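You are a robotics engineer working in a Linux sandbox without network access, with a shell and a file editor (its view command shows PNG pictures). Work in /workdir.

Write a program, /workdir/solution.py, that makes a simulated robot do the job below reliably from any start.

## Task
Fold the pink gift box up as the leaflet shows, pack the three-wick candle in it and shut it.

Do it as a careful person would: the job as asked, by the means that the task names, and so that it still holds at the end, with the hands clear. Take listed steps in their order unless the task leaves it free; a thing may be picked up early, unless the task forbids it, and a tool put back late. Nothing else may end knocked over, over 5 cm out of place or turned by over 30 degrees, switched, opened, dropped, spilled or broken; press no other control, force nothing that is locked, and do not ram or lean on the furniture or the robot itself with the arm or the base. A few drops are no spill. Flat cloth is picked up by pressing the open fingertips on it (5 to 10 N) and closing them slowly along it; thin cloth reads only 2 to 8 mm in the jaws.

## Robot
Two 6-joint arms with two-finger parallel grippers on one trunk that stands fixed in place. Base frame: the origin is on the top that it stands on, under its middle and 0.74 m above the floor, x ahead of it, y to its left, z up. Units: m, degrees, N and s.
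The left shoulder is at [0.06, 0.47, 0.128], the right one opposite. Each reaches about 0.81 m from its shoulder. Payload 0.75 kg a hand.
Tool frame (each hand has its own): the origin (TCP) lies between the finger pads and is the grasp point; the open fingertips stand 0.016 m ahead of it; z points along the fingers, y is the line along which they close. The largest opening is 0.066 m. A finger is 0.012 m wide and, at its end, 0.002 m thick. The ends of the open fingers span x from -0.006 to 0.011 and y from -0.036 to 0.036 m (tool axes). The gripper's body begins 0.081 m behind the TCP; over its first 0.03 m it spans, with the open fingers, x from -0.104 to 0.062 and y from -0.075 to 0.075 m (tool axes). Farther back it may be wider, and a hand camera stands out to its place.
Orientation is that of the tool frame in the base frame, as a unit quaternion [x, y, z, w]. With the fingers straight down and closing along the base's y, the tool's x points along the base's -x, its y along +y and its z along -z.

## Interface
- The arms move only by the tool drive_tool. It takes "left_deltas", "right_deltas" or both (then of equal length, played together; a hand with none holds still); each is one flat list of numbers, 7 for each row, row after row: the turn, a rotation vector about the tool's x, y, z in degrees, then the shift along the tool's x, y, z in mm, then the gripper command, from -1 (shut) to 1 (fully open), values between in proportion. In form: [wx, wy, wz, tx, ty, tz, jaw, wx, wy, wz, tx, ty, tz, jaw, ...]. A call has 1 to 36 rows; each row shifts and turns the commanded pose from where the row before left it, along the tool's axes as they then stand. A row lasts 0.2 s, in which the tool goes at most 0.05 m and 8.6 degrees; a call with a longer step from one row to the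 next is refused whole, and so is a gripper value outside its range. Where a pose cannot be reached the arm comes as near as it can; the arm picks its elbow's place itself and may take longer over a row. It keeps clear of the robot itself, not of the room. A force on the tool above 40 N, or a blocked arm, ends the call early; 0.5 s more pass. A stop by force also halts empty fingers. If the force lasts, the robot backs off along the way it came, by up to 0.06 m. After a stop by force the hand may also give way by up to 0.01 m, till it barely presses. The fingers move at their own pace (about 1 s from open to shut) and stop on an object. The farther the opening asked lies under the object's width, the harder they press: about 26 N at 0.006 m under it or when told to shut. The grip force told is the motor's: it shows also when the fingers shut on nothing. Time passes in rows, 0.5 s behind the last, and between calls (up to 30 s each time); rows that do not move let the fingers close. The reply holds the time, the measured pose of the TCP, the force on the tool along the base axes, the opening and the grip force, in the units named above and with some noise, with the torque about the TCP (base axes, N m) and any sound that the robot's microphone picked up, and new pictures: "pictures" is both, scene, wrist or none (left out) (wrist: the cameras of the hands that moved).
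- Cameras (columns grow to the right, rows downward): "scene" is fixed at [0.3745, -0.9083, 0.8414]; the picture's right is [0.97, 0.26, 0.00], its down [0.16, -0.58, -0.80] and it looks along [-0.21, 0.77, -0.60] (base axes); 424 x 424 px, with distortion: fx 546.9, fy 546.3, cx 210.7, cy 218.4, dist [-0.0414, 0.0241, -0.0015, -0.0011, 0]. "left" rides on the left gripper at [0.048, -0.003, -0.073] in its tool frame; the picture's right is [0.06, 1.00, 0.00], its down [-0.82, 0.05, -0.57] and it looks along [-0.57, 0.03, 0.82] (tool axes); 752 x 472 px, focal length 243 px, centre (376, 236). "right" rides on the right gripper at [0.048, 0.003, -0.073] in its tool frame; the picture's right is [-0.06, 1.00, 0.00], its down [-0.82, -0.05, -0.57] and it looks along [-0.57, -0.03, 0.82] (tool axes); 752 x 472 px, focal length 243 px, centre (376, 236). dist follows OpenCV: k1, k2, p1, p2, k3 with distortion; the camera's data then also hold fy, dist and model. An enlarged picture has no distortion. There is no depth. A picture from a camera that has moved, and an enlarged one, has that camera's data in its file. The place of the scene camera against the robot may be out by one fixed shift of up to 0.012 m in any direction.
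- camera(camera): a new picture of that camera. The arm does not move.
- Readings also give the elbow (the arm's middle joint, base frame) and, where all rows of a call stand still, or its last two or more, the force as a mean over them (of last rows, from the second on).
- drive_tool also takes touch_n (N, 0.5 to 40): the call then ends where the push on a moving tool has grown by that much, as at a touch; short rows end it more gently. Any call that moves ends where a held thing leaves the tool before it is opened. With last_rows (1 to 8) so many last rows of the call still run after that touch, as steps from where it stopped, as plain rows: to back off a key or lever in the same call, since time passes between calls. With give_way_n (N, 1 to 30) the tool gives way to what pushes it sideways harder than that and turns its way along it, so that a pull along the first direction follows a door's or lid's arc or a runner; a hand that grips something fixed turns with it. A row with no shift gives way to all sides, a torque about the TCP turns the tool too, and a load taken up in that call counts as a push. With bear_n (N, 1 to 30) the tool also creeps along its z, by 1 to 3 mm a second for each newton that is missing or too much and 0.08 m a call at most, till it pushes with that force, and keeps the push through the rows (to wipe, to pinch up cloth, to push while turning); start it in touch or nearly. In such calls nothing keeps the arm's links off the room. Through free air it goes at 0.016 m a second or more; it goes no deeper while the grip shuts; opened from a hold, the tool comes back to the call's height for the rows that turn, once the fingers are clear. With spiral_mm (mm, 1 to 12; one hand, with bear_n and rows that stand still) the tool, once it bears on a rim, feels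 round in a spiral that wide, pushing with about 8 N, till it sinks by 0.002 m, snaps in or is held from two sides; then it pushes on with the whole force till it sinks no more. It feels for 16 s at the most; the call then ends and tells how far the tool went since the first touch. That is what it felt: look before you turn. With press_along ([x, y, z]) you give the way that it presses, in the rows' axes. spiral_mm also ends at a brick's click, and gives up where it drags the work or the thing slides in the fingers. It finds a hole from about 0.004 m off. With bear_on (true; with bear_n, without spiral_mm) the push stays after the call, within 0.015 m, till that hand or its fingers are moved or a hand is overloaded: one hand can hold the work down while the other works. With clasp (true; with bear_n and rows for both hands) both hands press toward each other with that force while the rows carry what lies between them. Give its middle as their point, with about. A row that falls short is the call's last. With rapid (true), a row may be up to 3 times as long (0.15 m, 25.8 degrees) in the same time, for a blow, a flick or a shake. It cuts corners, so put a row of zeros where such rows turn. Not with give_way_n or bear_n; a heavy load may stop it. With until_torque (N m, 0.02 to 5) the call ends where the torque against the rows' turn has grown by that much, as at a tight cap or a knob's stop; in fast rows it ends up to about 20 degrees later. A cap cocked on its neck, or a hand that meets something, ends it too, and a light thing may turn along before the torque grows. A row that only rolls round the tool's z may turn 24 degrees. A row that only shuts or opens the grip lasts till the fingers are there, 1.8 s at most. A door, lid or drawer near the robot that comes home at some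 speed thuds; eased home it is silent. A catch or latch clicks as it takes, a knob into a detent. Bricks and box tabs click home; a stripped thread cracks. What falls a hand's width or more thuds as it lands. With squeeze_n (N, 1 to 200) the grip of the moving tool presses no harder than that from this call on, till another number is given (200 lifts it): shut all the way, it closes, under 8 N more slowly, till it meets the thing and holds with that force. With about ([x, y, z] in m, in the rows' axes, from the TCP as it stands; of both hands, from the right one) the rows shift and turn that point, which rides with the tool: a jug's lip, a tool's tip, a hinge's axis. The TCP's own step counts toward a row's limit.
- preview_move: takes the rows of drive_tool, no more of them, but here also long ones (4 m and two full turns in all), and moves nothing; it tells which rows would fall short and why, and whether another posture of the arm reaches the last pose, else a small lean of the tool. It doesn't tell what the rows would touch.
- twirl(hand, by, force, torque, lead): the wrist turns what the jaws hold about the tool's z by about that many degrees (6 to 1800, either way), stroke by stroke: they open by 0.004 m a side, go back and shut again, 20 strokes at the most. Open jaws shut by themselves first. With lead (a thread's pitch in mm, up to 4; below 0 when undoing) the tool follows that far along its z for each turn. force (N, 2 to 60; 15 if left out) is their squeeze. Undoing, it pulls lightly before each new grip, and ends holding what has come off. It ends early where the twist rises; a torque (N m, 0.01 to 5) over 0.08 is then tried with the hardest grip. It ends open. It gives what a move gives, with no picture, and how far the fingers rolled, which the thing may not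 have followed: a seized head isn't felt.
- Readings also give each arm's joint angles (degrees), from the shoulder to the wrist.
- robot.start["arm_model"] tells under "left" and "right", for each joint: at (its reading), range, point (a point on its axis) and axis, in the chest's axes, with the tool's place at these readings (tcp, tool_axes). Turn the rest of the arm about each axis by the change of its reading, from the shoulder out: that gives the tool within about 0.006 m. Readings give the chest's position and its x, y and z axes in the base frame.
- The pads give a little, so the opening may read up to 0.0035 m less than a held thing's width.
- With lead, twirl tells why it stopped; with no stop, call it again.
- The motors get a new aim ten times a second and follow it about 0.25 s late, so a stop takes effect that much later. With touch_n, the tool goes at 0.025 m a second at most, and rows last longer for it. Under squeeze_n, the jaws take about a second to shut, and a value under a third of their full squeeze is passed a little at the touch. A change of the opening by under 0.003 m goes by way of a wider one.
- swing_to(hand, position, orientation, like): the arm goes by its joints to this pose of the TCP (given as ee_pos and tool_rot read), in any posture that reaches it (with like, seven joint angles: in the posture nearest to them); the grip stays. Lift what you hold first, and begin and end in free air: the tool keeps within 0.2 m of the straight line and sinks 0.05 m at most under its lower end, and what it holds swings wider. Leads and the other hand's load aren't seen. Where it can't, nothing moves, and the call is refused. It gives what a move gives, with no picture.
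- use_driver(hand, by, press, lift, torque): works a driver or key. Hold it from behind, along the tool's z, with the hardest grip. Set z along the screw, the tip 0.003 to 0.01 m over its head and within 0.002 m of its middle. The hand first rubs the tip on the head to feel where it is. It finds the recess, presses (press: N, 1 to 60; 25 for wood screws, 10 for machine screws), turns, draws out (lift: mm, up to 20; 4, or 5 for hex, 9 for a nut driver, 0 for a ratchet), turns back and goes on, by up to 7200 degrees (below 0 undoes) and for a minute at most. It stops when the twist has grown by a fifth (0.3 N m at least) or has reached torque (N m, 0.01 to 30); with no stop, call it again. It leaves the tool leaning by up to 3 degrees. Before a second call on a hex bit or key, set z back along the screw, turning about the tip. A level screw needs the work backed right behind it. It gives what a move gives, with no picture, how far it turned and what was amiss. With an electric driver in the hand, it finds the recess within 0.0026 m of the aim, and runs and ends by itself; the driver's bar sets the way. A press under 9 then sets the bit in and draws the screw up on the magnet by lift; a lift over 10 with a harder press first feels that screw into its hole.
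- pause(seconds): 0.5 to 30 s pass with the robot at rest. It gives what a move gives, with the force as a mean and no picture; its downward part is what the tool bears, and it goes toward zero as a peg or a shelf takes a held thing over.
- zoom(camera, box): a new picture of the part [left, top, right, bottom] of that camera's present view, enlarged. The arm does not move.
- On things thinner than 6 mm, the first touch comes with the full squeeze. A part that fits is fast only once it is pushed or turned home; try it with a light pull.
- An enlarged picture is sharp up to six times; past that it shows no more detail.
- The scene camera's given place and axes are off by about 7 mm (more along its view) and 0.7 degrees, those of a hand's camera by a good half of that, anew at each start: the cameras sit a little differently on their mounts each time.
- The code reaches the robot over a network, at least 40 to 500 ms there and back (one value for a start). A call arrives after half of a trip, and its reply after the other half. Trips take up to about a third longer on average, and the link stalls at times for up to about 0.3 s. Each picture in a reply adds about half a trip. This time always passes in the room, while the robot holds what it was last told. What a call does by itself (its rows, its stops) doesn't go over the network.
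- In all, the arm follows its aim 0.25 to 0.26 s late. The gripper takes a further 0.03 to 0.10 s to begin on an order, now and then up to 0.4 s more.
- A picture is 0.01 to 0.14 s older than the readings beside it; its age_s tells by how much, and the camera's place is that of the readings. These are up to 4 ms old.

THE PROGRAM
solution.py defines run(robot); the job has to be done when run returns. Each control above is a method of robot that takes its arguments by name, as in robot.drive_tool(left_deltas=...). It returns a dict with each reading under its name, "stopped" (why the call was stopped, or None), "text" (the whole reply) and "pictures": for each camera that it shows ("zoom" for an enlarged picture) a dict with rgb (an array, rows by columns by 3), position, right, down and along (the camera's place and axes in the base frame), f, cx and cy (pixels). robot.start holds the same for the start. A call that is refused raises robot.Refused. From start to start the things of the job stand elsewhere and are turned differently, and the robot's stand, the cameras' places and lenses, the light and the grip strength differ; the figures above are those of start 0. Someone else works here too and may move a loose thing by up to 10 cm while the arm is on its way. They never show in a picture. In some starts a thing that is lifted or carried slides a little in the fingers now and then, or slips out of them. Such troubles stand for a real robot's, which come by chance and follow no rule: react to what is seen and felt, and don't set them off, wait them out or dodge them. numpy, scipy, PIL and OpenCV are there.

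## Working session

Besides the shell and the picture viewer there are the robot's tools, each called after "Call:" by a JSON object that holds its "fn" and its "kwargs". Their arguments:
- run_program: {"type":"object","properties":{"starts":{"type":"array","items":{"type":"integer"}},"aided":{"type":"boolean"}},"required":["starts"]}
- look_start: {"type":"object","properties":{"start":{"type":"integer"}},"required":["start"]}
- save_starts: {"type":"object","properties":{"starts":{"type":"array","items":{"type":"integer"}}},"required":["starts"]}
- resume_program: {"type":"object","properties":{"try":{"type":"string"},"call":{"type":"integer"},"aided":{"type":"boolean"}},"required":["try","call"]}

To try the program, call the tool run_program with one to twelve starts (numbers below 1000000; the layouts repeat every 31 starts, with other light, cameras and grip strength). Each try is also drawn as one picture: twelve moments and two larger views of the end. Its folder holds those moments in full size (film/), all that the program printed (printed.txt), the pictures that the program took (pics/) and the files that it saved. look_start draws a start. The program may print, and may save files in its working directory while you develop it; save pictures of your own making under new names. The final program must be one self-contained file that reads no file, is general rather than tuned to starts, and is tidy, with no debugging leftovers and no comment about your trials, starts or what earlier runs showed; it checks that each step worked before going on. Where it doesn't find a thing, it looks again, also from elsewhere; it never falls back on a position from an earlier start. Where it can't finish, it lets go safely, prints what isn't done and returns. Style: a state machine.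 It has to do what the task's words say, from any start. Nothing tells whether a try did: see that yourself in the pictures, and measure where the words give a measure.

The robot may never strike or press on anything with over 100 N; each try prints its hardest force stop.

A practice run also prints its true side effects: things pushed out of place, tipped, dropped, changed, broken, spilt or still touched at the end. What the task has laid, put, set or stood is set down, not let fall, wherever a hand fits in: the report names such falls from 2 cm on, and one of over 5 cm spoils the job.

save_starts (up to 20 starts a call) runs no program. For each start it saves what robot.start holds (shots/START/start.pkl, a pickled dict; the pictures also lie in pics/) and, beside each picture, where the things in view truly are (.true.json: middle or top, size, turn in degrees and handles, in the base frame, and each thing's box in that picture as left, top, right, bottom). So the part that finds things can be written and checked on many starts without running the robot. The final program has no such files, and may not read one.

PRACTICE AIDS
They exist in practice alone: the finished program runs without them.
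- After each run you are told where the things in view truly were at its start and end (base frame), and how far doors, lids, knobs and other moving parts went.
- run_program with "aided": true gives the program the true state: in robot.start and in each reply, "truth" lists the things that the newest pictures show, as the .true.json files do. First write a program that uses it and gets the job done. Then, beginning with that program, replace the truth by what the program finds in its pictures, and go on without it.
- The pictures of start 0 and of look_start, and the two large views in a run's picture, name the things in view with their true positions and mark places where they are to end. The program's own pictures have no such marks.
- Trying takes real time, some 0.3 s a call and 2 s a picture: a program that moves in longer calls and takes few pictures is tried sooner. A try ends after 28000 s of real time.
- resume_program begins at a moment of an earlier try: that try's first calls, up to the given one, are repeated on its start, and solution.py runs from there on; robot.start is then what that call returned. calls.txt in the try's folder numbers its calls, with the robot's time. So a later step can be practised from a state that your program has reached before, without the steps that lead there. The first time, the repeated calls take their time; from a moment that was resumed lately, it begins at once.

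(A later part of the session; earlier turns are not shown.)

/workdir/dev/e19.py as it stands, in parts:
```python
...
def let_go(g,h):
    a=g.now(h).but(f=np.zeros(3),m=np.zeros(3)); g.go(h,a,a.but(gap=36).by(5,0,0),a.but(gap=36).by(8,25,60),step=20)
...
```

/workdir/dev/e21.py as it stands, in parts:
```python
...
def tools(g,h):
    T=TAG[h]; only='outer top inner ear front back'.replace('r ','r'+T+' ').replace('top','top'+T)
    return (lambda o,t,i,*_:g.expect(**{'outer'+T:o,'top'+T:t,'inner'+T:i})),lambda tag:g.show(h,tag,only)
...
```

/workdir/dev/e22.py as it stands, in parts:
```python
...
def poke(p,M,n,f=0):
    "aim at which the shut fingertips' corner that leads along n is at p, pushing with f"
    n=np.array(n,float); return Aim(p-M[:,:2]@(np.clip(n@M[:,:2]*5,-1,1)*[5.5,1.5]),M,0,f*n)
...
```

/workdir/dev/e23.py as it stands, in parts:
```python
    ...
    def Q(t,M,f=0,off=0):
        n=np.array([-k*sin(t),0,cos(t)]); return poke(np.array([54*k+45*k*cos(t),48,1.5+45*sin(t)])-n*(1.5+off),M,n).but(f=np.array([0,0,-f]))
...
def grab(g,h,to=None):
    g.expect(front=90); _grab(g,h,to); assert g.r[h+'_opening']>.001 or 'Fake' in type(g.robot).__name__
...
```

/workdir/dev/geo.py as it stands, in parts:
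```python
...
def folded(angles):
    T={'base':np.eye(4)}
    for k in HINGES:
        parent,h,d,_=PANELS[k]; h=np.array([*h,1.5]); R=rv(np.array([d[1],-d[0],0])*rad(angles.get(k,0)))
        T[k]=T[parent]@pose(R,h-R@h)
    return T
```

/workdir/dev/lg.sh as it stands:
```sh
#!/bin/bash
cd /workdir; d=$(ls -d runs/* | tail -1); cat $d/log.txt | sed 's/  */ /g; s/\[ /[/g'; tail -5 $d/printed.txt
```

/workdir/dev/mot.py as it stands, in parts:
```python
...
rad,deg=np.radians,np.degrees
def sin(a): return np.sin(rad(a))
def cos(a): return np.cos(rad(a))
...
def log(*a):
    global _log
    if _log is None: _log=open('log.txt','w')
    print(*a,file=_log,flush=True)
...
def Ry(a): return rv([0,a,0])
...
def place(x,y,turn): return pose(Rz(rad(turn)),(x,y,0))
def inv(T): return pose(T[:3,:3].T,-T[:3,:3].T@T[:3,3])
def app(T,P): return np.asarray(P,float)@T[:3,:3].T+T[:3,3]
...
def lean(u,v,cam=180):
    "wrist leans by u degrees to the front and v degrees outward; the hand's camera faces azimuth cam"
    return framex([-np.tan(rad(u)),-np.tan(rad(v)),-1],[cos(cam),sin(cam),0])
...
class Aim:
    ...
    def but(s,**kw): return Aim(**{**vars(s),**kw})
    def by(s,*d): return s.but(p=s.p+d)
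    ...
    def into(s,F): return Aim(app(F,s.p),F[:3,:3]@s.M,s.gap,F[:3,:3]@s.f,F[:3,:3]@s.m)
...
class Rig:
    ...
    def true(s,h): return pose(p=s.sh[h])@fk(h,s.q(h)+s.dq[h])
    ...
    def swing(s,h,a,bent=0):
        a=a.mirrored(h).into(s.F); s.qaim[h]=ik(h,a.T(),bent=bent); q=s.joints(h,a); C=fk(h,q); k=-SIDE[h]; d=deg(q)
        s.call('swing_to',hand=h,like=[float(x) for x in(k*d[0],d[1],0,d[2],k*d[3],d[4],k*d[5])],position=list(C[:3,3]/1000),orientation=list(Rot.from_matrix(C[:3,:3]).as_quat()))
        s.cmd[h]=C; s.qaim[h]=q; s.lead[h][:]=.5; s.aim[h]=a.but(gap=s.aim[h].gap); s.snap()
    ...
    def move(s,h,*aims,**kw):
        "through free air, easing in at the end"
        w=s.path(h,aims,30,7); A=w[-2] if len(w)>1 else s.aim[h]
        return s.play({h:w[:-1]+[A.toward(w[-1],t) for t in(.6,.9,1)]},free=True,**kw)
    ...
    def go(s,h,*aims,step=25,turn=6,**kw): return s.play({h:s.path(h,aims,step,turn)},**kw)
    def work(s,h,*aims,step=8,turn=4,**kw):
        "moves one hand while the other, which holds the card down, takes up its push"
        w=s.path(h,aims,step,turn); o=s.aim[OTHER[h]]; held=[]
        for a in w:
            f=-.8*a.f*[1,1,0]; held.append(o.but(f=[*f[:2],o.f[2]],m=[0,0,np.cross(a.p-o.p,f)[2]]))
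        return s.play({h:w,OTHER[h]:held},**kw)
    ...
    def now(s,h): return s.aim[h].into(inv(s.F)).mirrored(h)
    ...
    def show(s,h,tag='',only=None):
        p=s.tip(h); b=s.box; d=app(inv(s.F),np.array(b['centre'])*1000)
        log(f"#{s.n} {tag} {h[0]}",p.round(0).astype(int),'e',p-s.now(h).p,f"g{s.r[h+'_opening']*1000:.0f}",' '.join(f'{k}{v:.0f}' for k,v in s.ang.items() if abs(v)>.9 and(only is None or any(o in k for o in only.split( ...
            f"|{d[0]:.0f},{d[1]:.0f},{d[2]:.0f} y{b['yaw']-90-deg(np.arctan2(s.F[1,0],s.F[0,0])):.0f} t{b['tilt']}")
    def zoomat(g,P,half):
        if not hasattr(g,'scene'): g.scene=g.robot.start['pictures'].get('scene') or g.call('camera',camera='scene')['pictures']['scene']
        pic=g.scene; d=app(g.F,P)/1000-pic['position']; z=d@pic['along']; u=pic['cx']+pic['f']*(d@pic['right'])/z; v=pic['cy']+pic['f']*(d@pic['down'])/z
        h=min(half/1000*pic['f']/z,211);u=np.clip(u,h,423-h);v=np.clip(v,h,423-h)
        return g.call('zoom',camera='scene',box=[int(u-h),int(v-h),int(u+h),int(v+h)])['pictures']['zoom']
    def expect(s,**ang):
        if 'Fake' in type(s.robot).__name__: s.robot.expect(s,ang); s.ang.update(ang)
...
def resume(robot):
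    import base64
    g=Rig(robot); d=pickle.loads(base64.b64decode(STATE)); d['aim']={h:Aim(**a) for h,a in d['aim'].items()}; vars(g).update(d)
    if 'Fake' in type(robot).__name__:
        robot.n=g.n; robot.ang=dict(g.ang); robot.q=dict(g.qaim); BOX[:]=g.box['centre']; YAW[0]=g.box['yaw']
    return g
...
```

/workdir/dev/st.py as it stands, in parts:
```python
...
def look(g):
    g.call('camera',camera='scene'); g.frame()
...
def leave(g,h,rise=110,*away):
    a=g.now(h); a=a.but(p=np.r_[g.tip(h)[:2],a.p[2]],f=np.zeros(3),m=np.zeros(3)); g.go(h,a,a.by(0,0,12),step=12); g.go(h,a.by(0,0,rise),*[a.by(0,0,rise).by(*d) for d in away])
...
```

View /workdir/pics/m1.png

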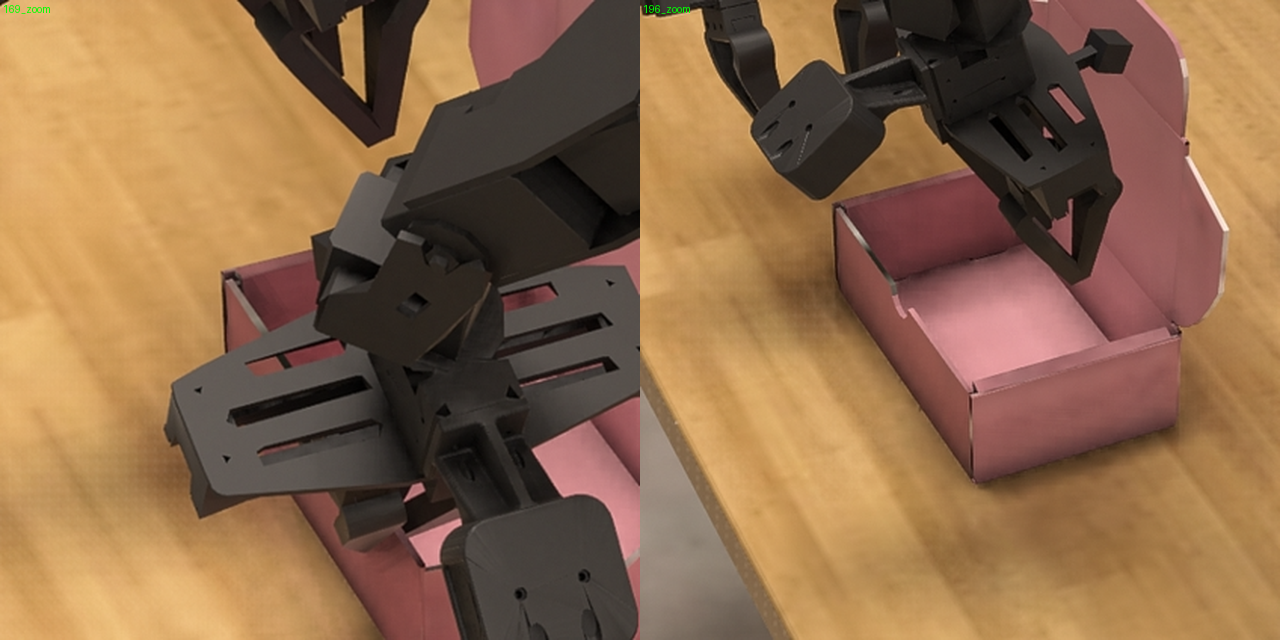

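```bash
cd /workdir/dev
cat > e24.py <<'E'
FAKE=lambda g:'Fake' in type(g.robot).__name__
def seat(g,h):
    X,S=tools(g,h); a=Aim((8,82.5,57),lean(16,0,270),0); X(90,90,90)
    g.swing(h,a.by(25,30,70)); g.move(h,a.by(0,0,10))
    for f in(5,10,14): g.go(h,a.but(f=np.array([0,0,-f])),step=4,pictures='scene'); S(f"seat {f} {g.r[h+'_ft_force']}")
    log(g.r['text'][-300:]); leave(g,h,50,(30,60,30)); look(g); S('seated')
def candle(g):
    c=g.candle; F=g.F; g.F=place(c['centre'][0]*1000,c['centre'][1]*1000,(c['yaw']+0)%180-90); a=Aim((0,0,16),lean(0,0,270),66)
    g.swing(L,a.by(0,0,120)); g.move(L,a.by(0,0,40),a); g.go(L,a.but(gap=0),step=40); log('candle',g.r['left_opening'])
    g.go(L,a.but(gap=0).by(0,0,80),step=14); g.F=F; b=Aim((0,0,23),lean(8,0,270),0)
    g.go(L,b.by(30,170,72),b.by(25,0,68),b.by(0,0,62),b.by(0,0,10),step=14,turn=5,pictures='scene'); g.show(L,'over','back lid')
    g.go(L,b.by(0,0,-1),step=4); g.go(L,b.but(gap=59),step=20,pictures='scene'); g.show(L,'set','back lid'); log(app(inv(F),np.array(g.candle['centre'])*1000),g.candle['yaw'])
    b=b.but(gap=59); g.go(L,b.by(4,0,30),b.by(20,0,60),b.by(40,150,90),step=14); look(g)
def lid_frame(g,tip=0):
    "from the coordinates of an upright lid to those of the box"
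    return folded({'back':min(g.ang['back'],90),'lid':tip})['lid']@inv(folded({'back':90})['lid'])
def on_wing(b,gap=None,s=33,off=0):
    p=np.array([-54+s*sin(b)-(2+off)*cos(b),77+s*cos(b)+(2+off)*sin(b),100]); gap=np.interp(b,(0,90,180),(16,6,3))+max(0,p[0]+54) if gap is None else gap
    return Aim(p-[gap/2,0,0],lean(0,np.interp(b,(0,150),(44,56)),270),gap)
def wing(g,h,keep):
    H=lid_frame(g); P=lambda *x,**k:on_wing(*x,**k).into(H); name='wing'+TAG[h]; S=lambda t:g.show(h,t,'wing lid back tuck')
    a=P(0,s=36,off=12); g.swing(h,a.by(70,60,40)); g.move(h,a.by(0,45,15),a)
    for bb in((0,25,50,75,95),(115,135,155)):
        g.expect(**{name:bb[-1]}); w=[P(b) for b in bb]; g.work(h,*[x.but(f=2*np.array([cos(b),-sin(b),0])*(b<120)) for x,b in zip(w,bb)],step=8,pictures='scene'); S(bb[-1])
    g.expect(**{name:178}); g.go(h,P(178).but(gap=0),step=6,pictures='scene'); S('flat')
    if not keep: unwing(g,h,H)
def unwing(g,h,H):
    P=lambda *x,**k:on_wing(*x,**k).into(H); g.expect(**{'wing'+TAG[h]:94})
    g.go(h,P(160,s=30),P(130,s=36),P(100,s=38),P(90,s=38,off=14),step=10); g.go(h,P(90,s=38,off=40).by(0,10,25),P(90,s=38,off=60).by(60,20,40),pictures='scene'); g.show(h,'off','wing lid back tuck')
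def on_tuck(a,rel,r=30,off=0,gap=None):
    "upright lid; the front finger on the tuck, the other behind the lid"
    p=np.array([-54+r*sin(a)-(1.5+off)*cos(a),8,159.2+r*cos(a)+(1.5+off)*sin(a)]); y=np.array([cos(rel),0,-sin(rel)])
    gap=max(16,(p[0]+55.5)/y[0]+np.interp(a,(80,110),(5,0))) if gap is None else gap
    return Aim(p-y*gap/2,Ry(rad(rel))@lean(0,15,270),gap)
def shut(g,h):
    o=OTHER[h]; S=lambda t:g.show(h,t,'wing lid back tuck front'); T0=15; H=lid_frame(g,T0)
    g.expect(lid=T0); g.go(o,on_wing(178).but(gap=0).into(H),step=6,turn=3)
    P=lambda *x,**k:on_tuck(*x,**k).into(H)
    a=P(0,-15,36,14); g.swing(h,a.by(40,110,50)); g.move(h,a.by(0,40,40),a)
    for aa in(((0,-15,35),(25,-15,34),(50,-18,33)),((75,-24,32),(95,-30,31),(110,-34,30))):
        g.expect(tuck=aa[-1][0]); g.go(h,*[P(*x) for x in aa],step=7,pictures='scene'); S(aa[-1])
    unwing(g,o,H); S('alone')
    for tt in((30,45,55),(64,70,74)):
        g.expect(lid=tt[-1]); g.go(h,*[on_tuck(110,-36).into(lid_frame(g,t)) for t in tt],step=7,turn=3,pictures='scene'); S(tt[-1])
    a=g.now(h); y=a.M[:,1]*np.sign(a.M[0,1]); a=a.but(gap=a.gap+16,p=a.p+8*y); g.go(h,a,a.by(0,0,45),step=12,pictures='scene'); S('open')
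    M=lean(0,15,200); Q=lambda t,f=0,off=0:poke(np.array([-54+(90)*sin(t),0,54.5+90*cos(t)])+(1.5+off)*np.array([-cos(t),0,sin(t)]),M,(cos(t),0,-sin(t)),f)
    g.move(h,Q(65,0,25)); g.expect(lid=90,tuck=90); g.go(h,Q(72,1),Q(82,3),Q(92,6),step=5,pictures='scene'); S('pressed'); leave(g,h,60,(0,200,40)); look(g); S('done')
def finish(g):
    for h in(L,R): seat(g,h)
    candle(g); grab(g,L); wing(g,R,True); let_go(g,L); g.go(L,Aim((60,170,130),lean(0,30,270),30)); wing(g,L,False); shut(g,L); g.zoomat((0,0,40),130)
def run(robot):
    g=resume(robot); look(g); g.expect(**{**g.ang,'bearR':90}); g.go(R,g.now(R).by(20,90,40))
    if not FAKE(g) and g.ang['outerL']<85: return
    finish(g)
E
python3 rs.py 062 178 mot.py geo.py c29.py st.py e19.py e20.py e21.py e22.py e23.py e24.py; ./dr.sh q | cut -c1-170
```

```text
062_start29 178 from snap 178
  swing left [ -57.   13.   91.  -12.   81. -146.]
  swing right [ 54.  17.  85.  13.  88. 142.]
#197 SWING line 512 candle l:rail/tuck=10
  swing left [ -79.  -29.  133.    1.   72. -106.]
#198 line 512 candle l:rail/lid=-15 l:rail/tuck=-13 l:f+/lid=-1
#199 line 512 candle l:rail/lid=-15
#200 line 513 candle l:rail/tuck=-11
#201 line 514 candle l:rail/lid=-1 l:rail/tuck=4
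#202 line 515 candle l:rail/lid=-2
#203 line 515 candle l:rail/lid=-2
  swing left [ -57.    4.  106.  -15.   46. -140.]
  swing right [ 44. -23. 140.  49.  40.  99.]
  swing left [ -53.  -28.  145.  -43.   28. -111.]
#218 line 525 wing l:sing=10
#219 line 527 wing l:sing=11
#223 line 532 unwing l:jump=-15
  swing left [ -70.   -9.   96.   -0.   74. -161.]
#226 line 542 shut l:lim5=5
#227 line 544 shut l:lim5=6
#228 line 544 shut l:jump=-358 l:lim5=-5
#231 line 547 shut l:jump=-355 l:lim5=-5
calls 239 time 133
```

```bash
cd /workdir/dev; sed -i 's/np.interp(b,(0,150),(44,56))/np.interp(b,(0,150),(34,54))/; s/Ry(rad(rel))@lean(0,15,270)/Ry(rad(rel))@lean(0,18,90)/' e24.py; python3 rs.py 062 178 mot.py geo.py c29.py st.py e19.py e20.py e21.py e22.py e23.py e24.py; ./dr.sh q | cut -c1-170 | tail -n +11
```

```text
062_start29 178 from snap 178
  swing left [ -57.    4.  106.  -15.   46. -140.]
  swing right [ 50. -21. 134.  29.  43. 120.]
  swing left [ -58.  -26.  138.  -21.   34. -134.]
#218 line 525 wing l:f-/wingL=-0
#220 line 527 wing l:sing=12
#222 line 532 unwing l:jump=-16 l:sing=12
  swing left [-70. -10.  97.  -1.  71.  20.]
calls 239 time 134
```

Call:
{"fn": "resume_program", "kwargs": {"try": "062_start29", "call": 178, "aided": true}}

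```text
start 29: the program ran to its end; ended at 531 s after 62 calls; force stops 0; side effects: none; picture: runs/063_start29/film.png
truly, at the start (base frame, m): pink gift box middle [0.222, -0.014, 0.002], turned 89.0 degrees; three-wick candle middle [0.108, 0.269, 0.017], turned 28.0 degrees; pink gift box inside top [0.218, -0.014, 0.003], turned 89.0 degrees; pink gift box left front ear middle [0.3, -0.123, 0.002], turned to -0.0 degrees (shut 90.0, open 0.0); pink gift box front wall middle [0.302, -0.014, 0.002], turned to 0.0 degrees (shut 90.0, open 0.0); pink gift box left outer wall middle [0.22, -0.129, 0.002], turned to -0.0 degrees (shut 90.0, open 0.0); pink gift box left wall top middle [0.22, -0.158, 0.002], turned to 0.0 degrees (shut 90.0, open 0.0); pink gift box right front ear middle [0.302, 0.094, 0.002], turned to -0.0 degrees (shut 90.0, open 0.0); pink gift box left inner wall middle [0.22, -0.188, 0.002], turned to 0.0 degrees (shut 90.0, open 0.0); pink gift box left back ear middle [0.141, -0.121, 0.002], turned to 0.0 degrees (shut 90.0, open 0.0); pink gift box right outer wall middle [0.223, 0.101, 0.002], turned to -0.0 degrees (shut 90.0, open 0.0); pink gift box back wall middle [0.141, -0.013, 0.002], turned to -0.0 degrees (shut 90.0, open 0.0); pink gift box right inner wall middle [0.223, 0.161, 0.002], turned to 0.0 degrees (shut 90.0, open 0.0); pink gift box right wall top middle [0.223, 0.131, 0.002], turned to 0.0 degrees (shut 90.0, open 0.0); pink gift box right back ear middle [0.143, 0.096, 0.002], turned to 0.0 degrees (shut 90.0, open 0.0); pink gift box left lid wing middle [0.06, -0.108, 0.002], turned to 0.0 degrees (shut 90.0, open 0.0)
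truly, at the end (base frame, m): pink gift box middle [0.209, 0.008, 0.002], turned 94.0 degrees; three-wick candle middle [0.047, 0.217, 0.017], turned 28.0 degrees; pink gift box inside top [0.205, 0.008, 0.003], turned 94.0 degrees; pink gift box left wall top middle [0.215, -0.077, 0.054], turned to 91.9 degrees (shut 90.0, open 0.0); pink gift box left front ear middle [0.246, -0.075, 0.027], turned to 89.5 degrees (shut 90.0, open 0.0); pink gift box left outer wall middle [0.215, -0.08, 0.028], turned to 89.5 degrees (shut 90.0, open 0.0); pink gift box right lid wing middle [0.204, 0.088, 0.071], turned to -80.4 degrees (shut 90.0, open 0.0); pink gift box left inner wall middle [0.215, -0.073, 0.028], turned to 87.3 degrees (shut 90.0, open 0.0); pink gift box left lid wing middle [0.214, -0.064, 0.034], turned to 103.3 degrees (shut 90.0, open 0.0); pink gift box right wall top middle [0.202, 0.093, 0.055], turned to 90.6 degrees (shut 90.0, open 0.0); pink gift box right front ear middle [0.233, 0.095, 0.027], turned to 89.5 degrees (shut 90.0, open 0.0); pink gift box right outer wall middle [0.202, 0.096, 0.028], turned to 89.5 degrees (shut 90.0, open 0.0); pink gift box right inner wall middle [0.202, 0.089, 0.028], turned to 88.6 degrees (shut 90.0, open 0.0); pink gift box lid middle [0.208, 0.008, 0.052], turned to 91.1 degrees (shut 90.0, open 0.0); pink gift box front wall middle [0.263, 0.012, 0.028], turned to 88.9 degrees (shut 90.0, open 0.0); pink gift box tuck flap middle [0.26, 0.012, 0.027], turned to 88.4 degrees (shut 90.0, open 0.0)
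truly, parts that move: pink gift box left front ear turns from 90 (shut) to 0 (open) degrees: -0 at the start, -26.3 to 166.7 on the way, 89.5 at the end; pink gift box front wall turns from 90 (shut) to 0 (open) degrees: 0 at the start, 0 to 138.5 on the way, 88.9 at the end; pink gift box left outer wall turns from 90 (shut) to 0 (open) degrees: -0 at the start, -0 to 90.5 on the way, 89.5 at the end; pink gift box left wall top turns from 90 (shut) to 0 (open) degrees: 0 at the start, 0 to 94.2 on the way, 91.9 at the end; pink gift box right front ear turns from 90 (shut) to 0 (open) degrees: -0 at the start, -3.1 to 161.1 on the way, 89.5 at the end; pink gift box left inner wall turns from 90 (shut) to 0 (open) degrees: 0 at the start, 0 to 106.7 on the way, 87.3 at the end; pink gift box left back ear turns from 90 (shut) to 0 (open) degrees: 0 at the start, -36.9 to 155.7 on the way, 89.4 at the end; pink gift box right outer wall turns from 90 (shut) to 0 (open) degrees: -0 at the start, -0.1 to 90.5 on the way, 89.5 at the end
```

```bash
cd /workdir; dev/lg.sh | cut -c1-150 | tail -62
```

```text
SOUND ['heard: click, click']
#183 seat 5 [4.0, -6.8, 15.5] l [9 82 55] e [0.8 -0.5 -2.4] g0 innerL95 topL84 outerL90 fearL90 front90 bearL90 back86 |0,0,2 y0 t0
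#184 seat 10 [1.0, -7.4, 17.4] l [9 83 54] e [0.9 0.2 -3.5] g0 innerL90 topL90 outerL90 fearL90 front90 bearL90 back86 |0,0,2 y0 t0
#185 seat 14 [-0.4, -6.8, 24.3] l [9 83 54] e [1. 0.8 -3.3] g0 innerL89 topL92 outerL90 fearL90 front90 bearL90 back86 |0,0,2 y0 t1
nger_force: 0.1
right_joint angles: [42.2, -1.4, 0.0, 112.6, 23.3, 54.8, 120.7]
right_elbow: [0.1013, -0.4373, 0.4268]
left joints allow a turn about the tool's z of: [320.0, -20.0]
chest position: [-0.0001, 0.0001, 0.128]
chest axes: [[1.0, 0.0, 0.0002], [0.0, 1.0, 0.0001], [-0.0002, -0.0001, 1.0]]
#188 seated l [38 141 136] e [-0.4 -1.7 -0.9] g0 innerL89 topL91 outerL89 fearL90 front90 bearL90 back86 |0,0,2 y0 t0
SOUND ['heard: click, click']
#191 seat 5 [1.4, 3.4, 13.7] r [8 82 56] e [-0.1 -0.4 -1.3] g0 fearR90 front90 outerR90 topR81 innerR98 bearR89 back86 |0,0,2 y0 t0
#192 seat 10 [1.9, 10.4, 20.5] r [8 82 55] e [-0.4 -0.2 -2.2] g0 fearR90 front90 outerR90 topR90 innerR90 bearR89 back86 |0,0,2 y0 t0
#193 seat 14 [1.2, 9.3, 23.7] r [8 85 54] e [-0.1 2.1 -2.5] g0 fearR90 front90 outerR90 topR93 innerR88 bearR89 back86 |0,0,5 y0 t2
ger_force: 24.8
right_joint angles: [59.7, 22.3, 0.0, 91.0, 12.0, 76.0, 143.3]
right_elbow: [0.1442, -0.3232, 0.3825]
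right joints allow a turn about the tool's z of: [30.0, -310.0]
chest position: [-0.0001, 0.0001, 0.128]
chest axes: [[1.0, 0.0, 0.0002], [0.0, 1.0, -0.0001], [-0.0002, 0.0001, 1.0]]
#196 seated r [38 144 133] e [1.1 1.7 -3.7] g0 fearR90 front90 outerR89 topR92 innerR87 bearR89 back86 |0,0,2 y0 t0
candle 0.0
#201 over l [-3 1 30] e [-3.2 0.6 -3.2] g0 back86 |0,0,3 y0 t2
#203 set l [-2 2 18] e [-2.3 1.7 -4.9] g59 back86 lid-2 |0,0,3 y0 t1
[-163.1 227.8 17. ] 28.0
#209 grab l [56 39 26] e [1.6 1. -2.8] g2 front90 back86 |-1,1,2 y0 t0
#212 95 r [-49 75 102] e [-1. -1.3 1.3] g39 back86 wingR99 lid4 |-3,2,2 y-1 t1
#213 155 r [-57 49 98] e [-1.5 1. -1.9] g20 back87 wingR99 |-4,2,2 y-1 t0
#214 flat r [-62 45 98] e [-0.4 1.3 -1.7] g6 back87 wingR99 lid2 |-5,4,2 y-2 t0
#219 95 l [-54 76 99] e [-9. -0.5 -1.7] g37 wingL-110 back87 wingR172 lid-2 |28,-21,3 y-26 t1
#220 155 l [-53 52 96] e [-0.4 4.5 -4.4] g19 wingL-140 back87 wingR172 lid-1 |35,-15,5 y-18 t3
 #221 F l [-5. 30. 4.]
#221 flat l [-58 48 95] e [0.6 3.8 -5. ] g0 wingL-140 back87 wingR172 lid12 |42,-6,22 y-7 t20
#223 off l [18 159 143] e [0.7 -0.2 2.2] g43 wingL-83 back87 wingR172 |-3,18,4 y4 t1
#227 (50, -18, 33) l [-26 4 180] e [-4.5 -3.6 8.3] g32 front90 wingL-81 back90 wingR172 lid15 tuck22 |-2,13,2 y2 t0
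#228 (110, -34, 30) l [-23 6 139] e [2.2 -2. 3.8] g37 front90 wingL-81 back90 wingR172 lid13 tuck100 |-4,14,2 y2 t0
#230 off r [29 159 135] e [0. 0.4 -0.7] g43 wingL-81 back90 wingR104 lid12 tuck106 |-5,14,2 y2 t0
#230 alone l [-25 6 137] e [0.2 -1.9 1.5] g37 front90 wingL-81 back90 wingR104 lid12 tuck106 |-5,14,2 y2 t0
#231 55 l [25 8 93] e [1.5 -0.4 1.3] g38 front90 wingL-81 back92 wingR104 lid52 tuck107 |-4,11,2 y2 t0
#232 74 l [32 7 64] e [1.1 -1. -0.4] g38 front90 wingL-80 back92 wingR104 lid71 tuck104 |-7,10,2 y2 t0
#233 open l [38 8 98] e [0. -0.1 -7.3] g54 front90 wingL-80 back92 wingR104 lid72 tuck102 |-7,9,2 y2 t0
#235 pressed l [34 0 49] e [-1.6 2.3 -4.3] g0 front89 wingL-80 back92 wingR104 lid91 tuck102 |-7,11,2 y2 t0
#238 done l [45 187 157] e [-1.4 -0.4 3.2] g0 front89 wingL-80 back92 wingR104 lid91 tuck102 |0,-0,2 y0 t0
```

```bash
cd /workdir
d=runs/063_start29; ls $d/pics/*.png | sed 's/.*\///' | tr '\n' ' '; ls $d/film | tr '\n' ' '; python3 - <<'E'
import json,glob
for f in sorted(glob.glob('/workdir/shots/29/pics/*scene*.true.json'))[:1]:
    d=json.load(open(f)); d=d if isinstance(d,list) else d.get('things',d)
    for t in d:
        if 'candle' in str(t.get('name')): print(t)
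E
```

```text
219_scene.png 223_scene.png 224_scene.png 225_scene.png 228_scene.png 231_scene.png 232_scene.png 233_scene.png 236_scene.png 241_scene.png 243_scene.png 245_scene.png 249_scene.png 252_scene.png 253_scene.png 254_scene.png 259_scene.png 260_scene.png 261_scene.png 263_scene.png 267_scene.png 268_scene.png 270_scene.png 271_scene.png 272_scene.png 273_scene.png 275_scene.png 278_scene.png 279_scene.png 280_zoom.png 00_0s.png 01_50s.png 02_104s.png 03_166s.png 04_268s.png 05_399s.png 06_442s.png 07_465s.png 08_483s.png 09_502s.png 10_516s.png 11_531s.png {'name': 'three-wick candle', 'centre': [0.108, 0.269, 0.017], 'size': [0.125, 0.052, 0.034], 'yaw': 28.0, 'tilt': 0, 'foot_top_z': [0.0, 0.034], 'box': [257, 261, 297, 300]}
```

View /workdir/runs/063_start29/film.png

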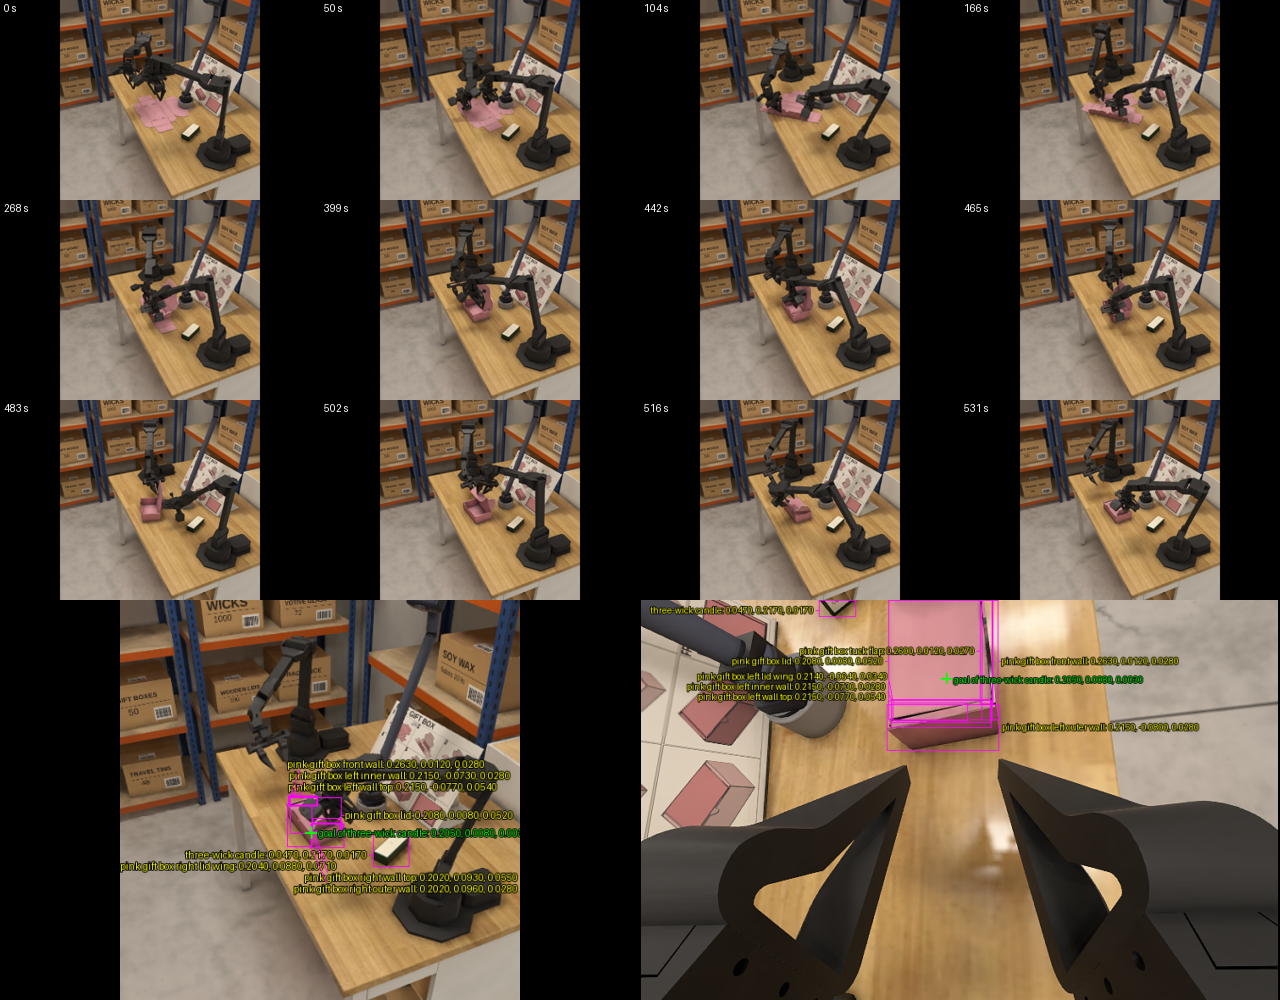

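```bash
cd /workdir; ls dev; wc -l dev/*.py
```

```text
c29.py
cal.pkl
clr.py
core.py
dr.sh
dry.py
e1.py
e10.py
e11.py
e12.py
e13.py
e14.py
e15.py
e16.py
e17.py
e18.py
e19.py
e2.py
e20.py
e21.py
e22.py
e23.py
e24.py
e3.py
e4.py
e5.py
e6.py
e7.py
e8.py
e9.py
fo.py
geo.py
lg.sh
lib0.py
mk.sh
mont.py
mot.py
qc.py
rect.py
rs.py
srch.py
st.py
state.py
t.py
v0.py
    8 dev/c29.py
   18 dev/clr.py
  120 dev/core.py
  121 dev/dry.py
   22 dev/e1.py
   23 dev/e10.py
   18 dev/e11.py
   15 dev/e12.py
    4 dev/e13.py
    6 dev/e14.py
   12 dev/e15.py
   22 dev/e16.py
    5 dev/e17.py
   18 dev/e18.py
   40 dev/e19.py
   16 dev/e2.py
   22 dev/e20.py
   37 dev/e21.py
   28 dev/e22.py
   54 dev/e23.py
   54 dev/e24.py
   27 dev/e3.py
   19 dev/e4.py
   26 dev/e5.py
   19 dev/e6.py
   12 dev/e7.py
   25 dev/e8.py
   20 dev/e9.py
    4 dev/fo.py
   25 dev/geo.py
   85 dev/lib0.py
   15 dev/mont.py
  182 dev/mot.py
   56 dev/qc.py
   33 dev/rect.py
    9 dev/rs.py
   29 dev/srch.py
  107 dev/st.py
    1 dev/state.py
   15 dev/t.py
   51 dev/v0.py
 1423 total
```

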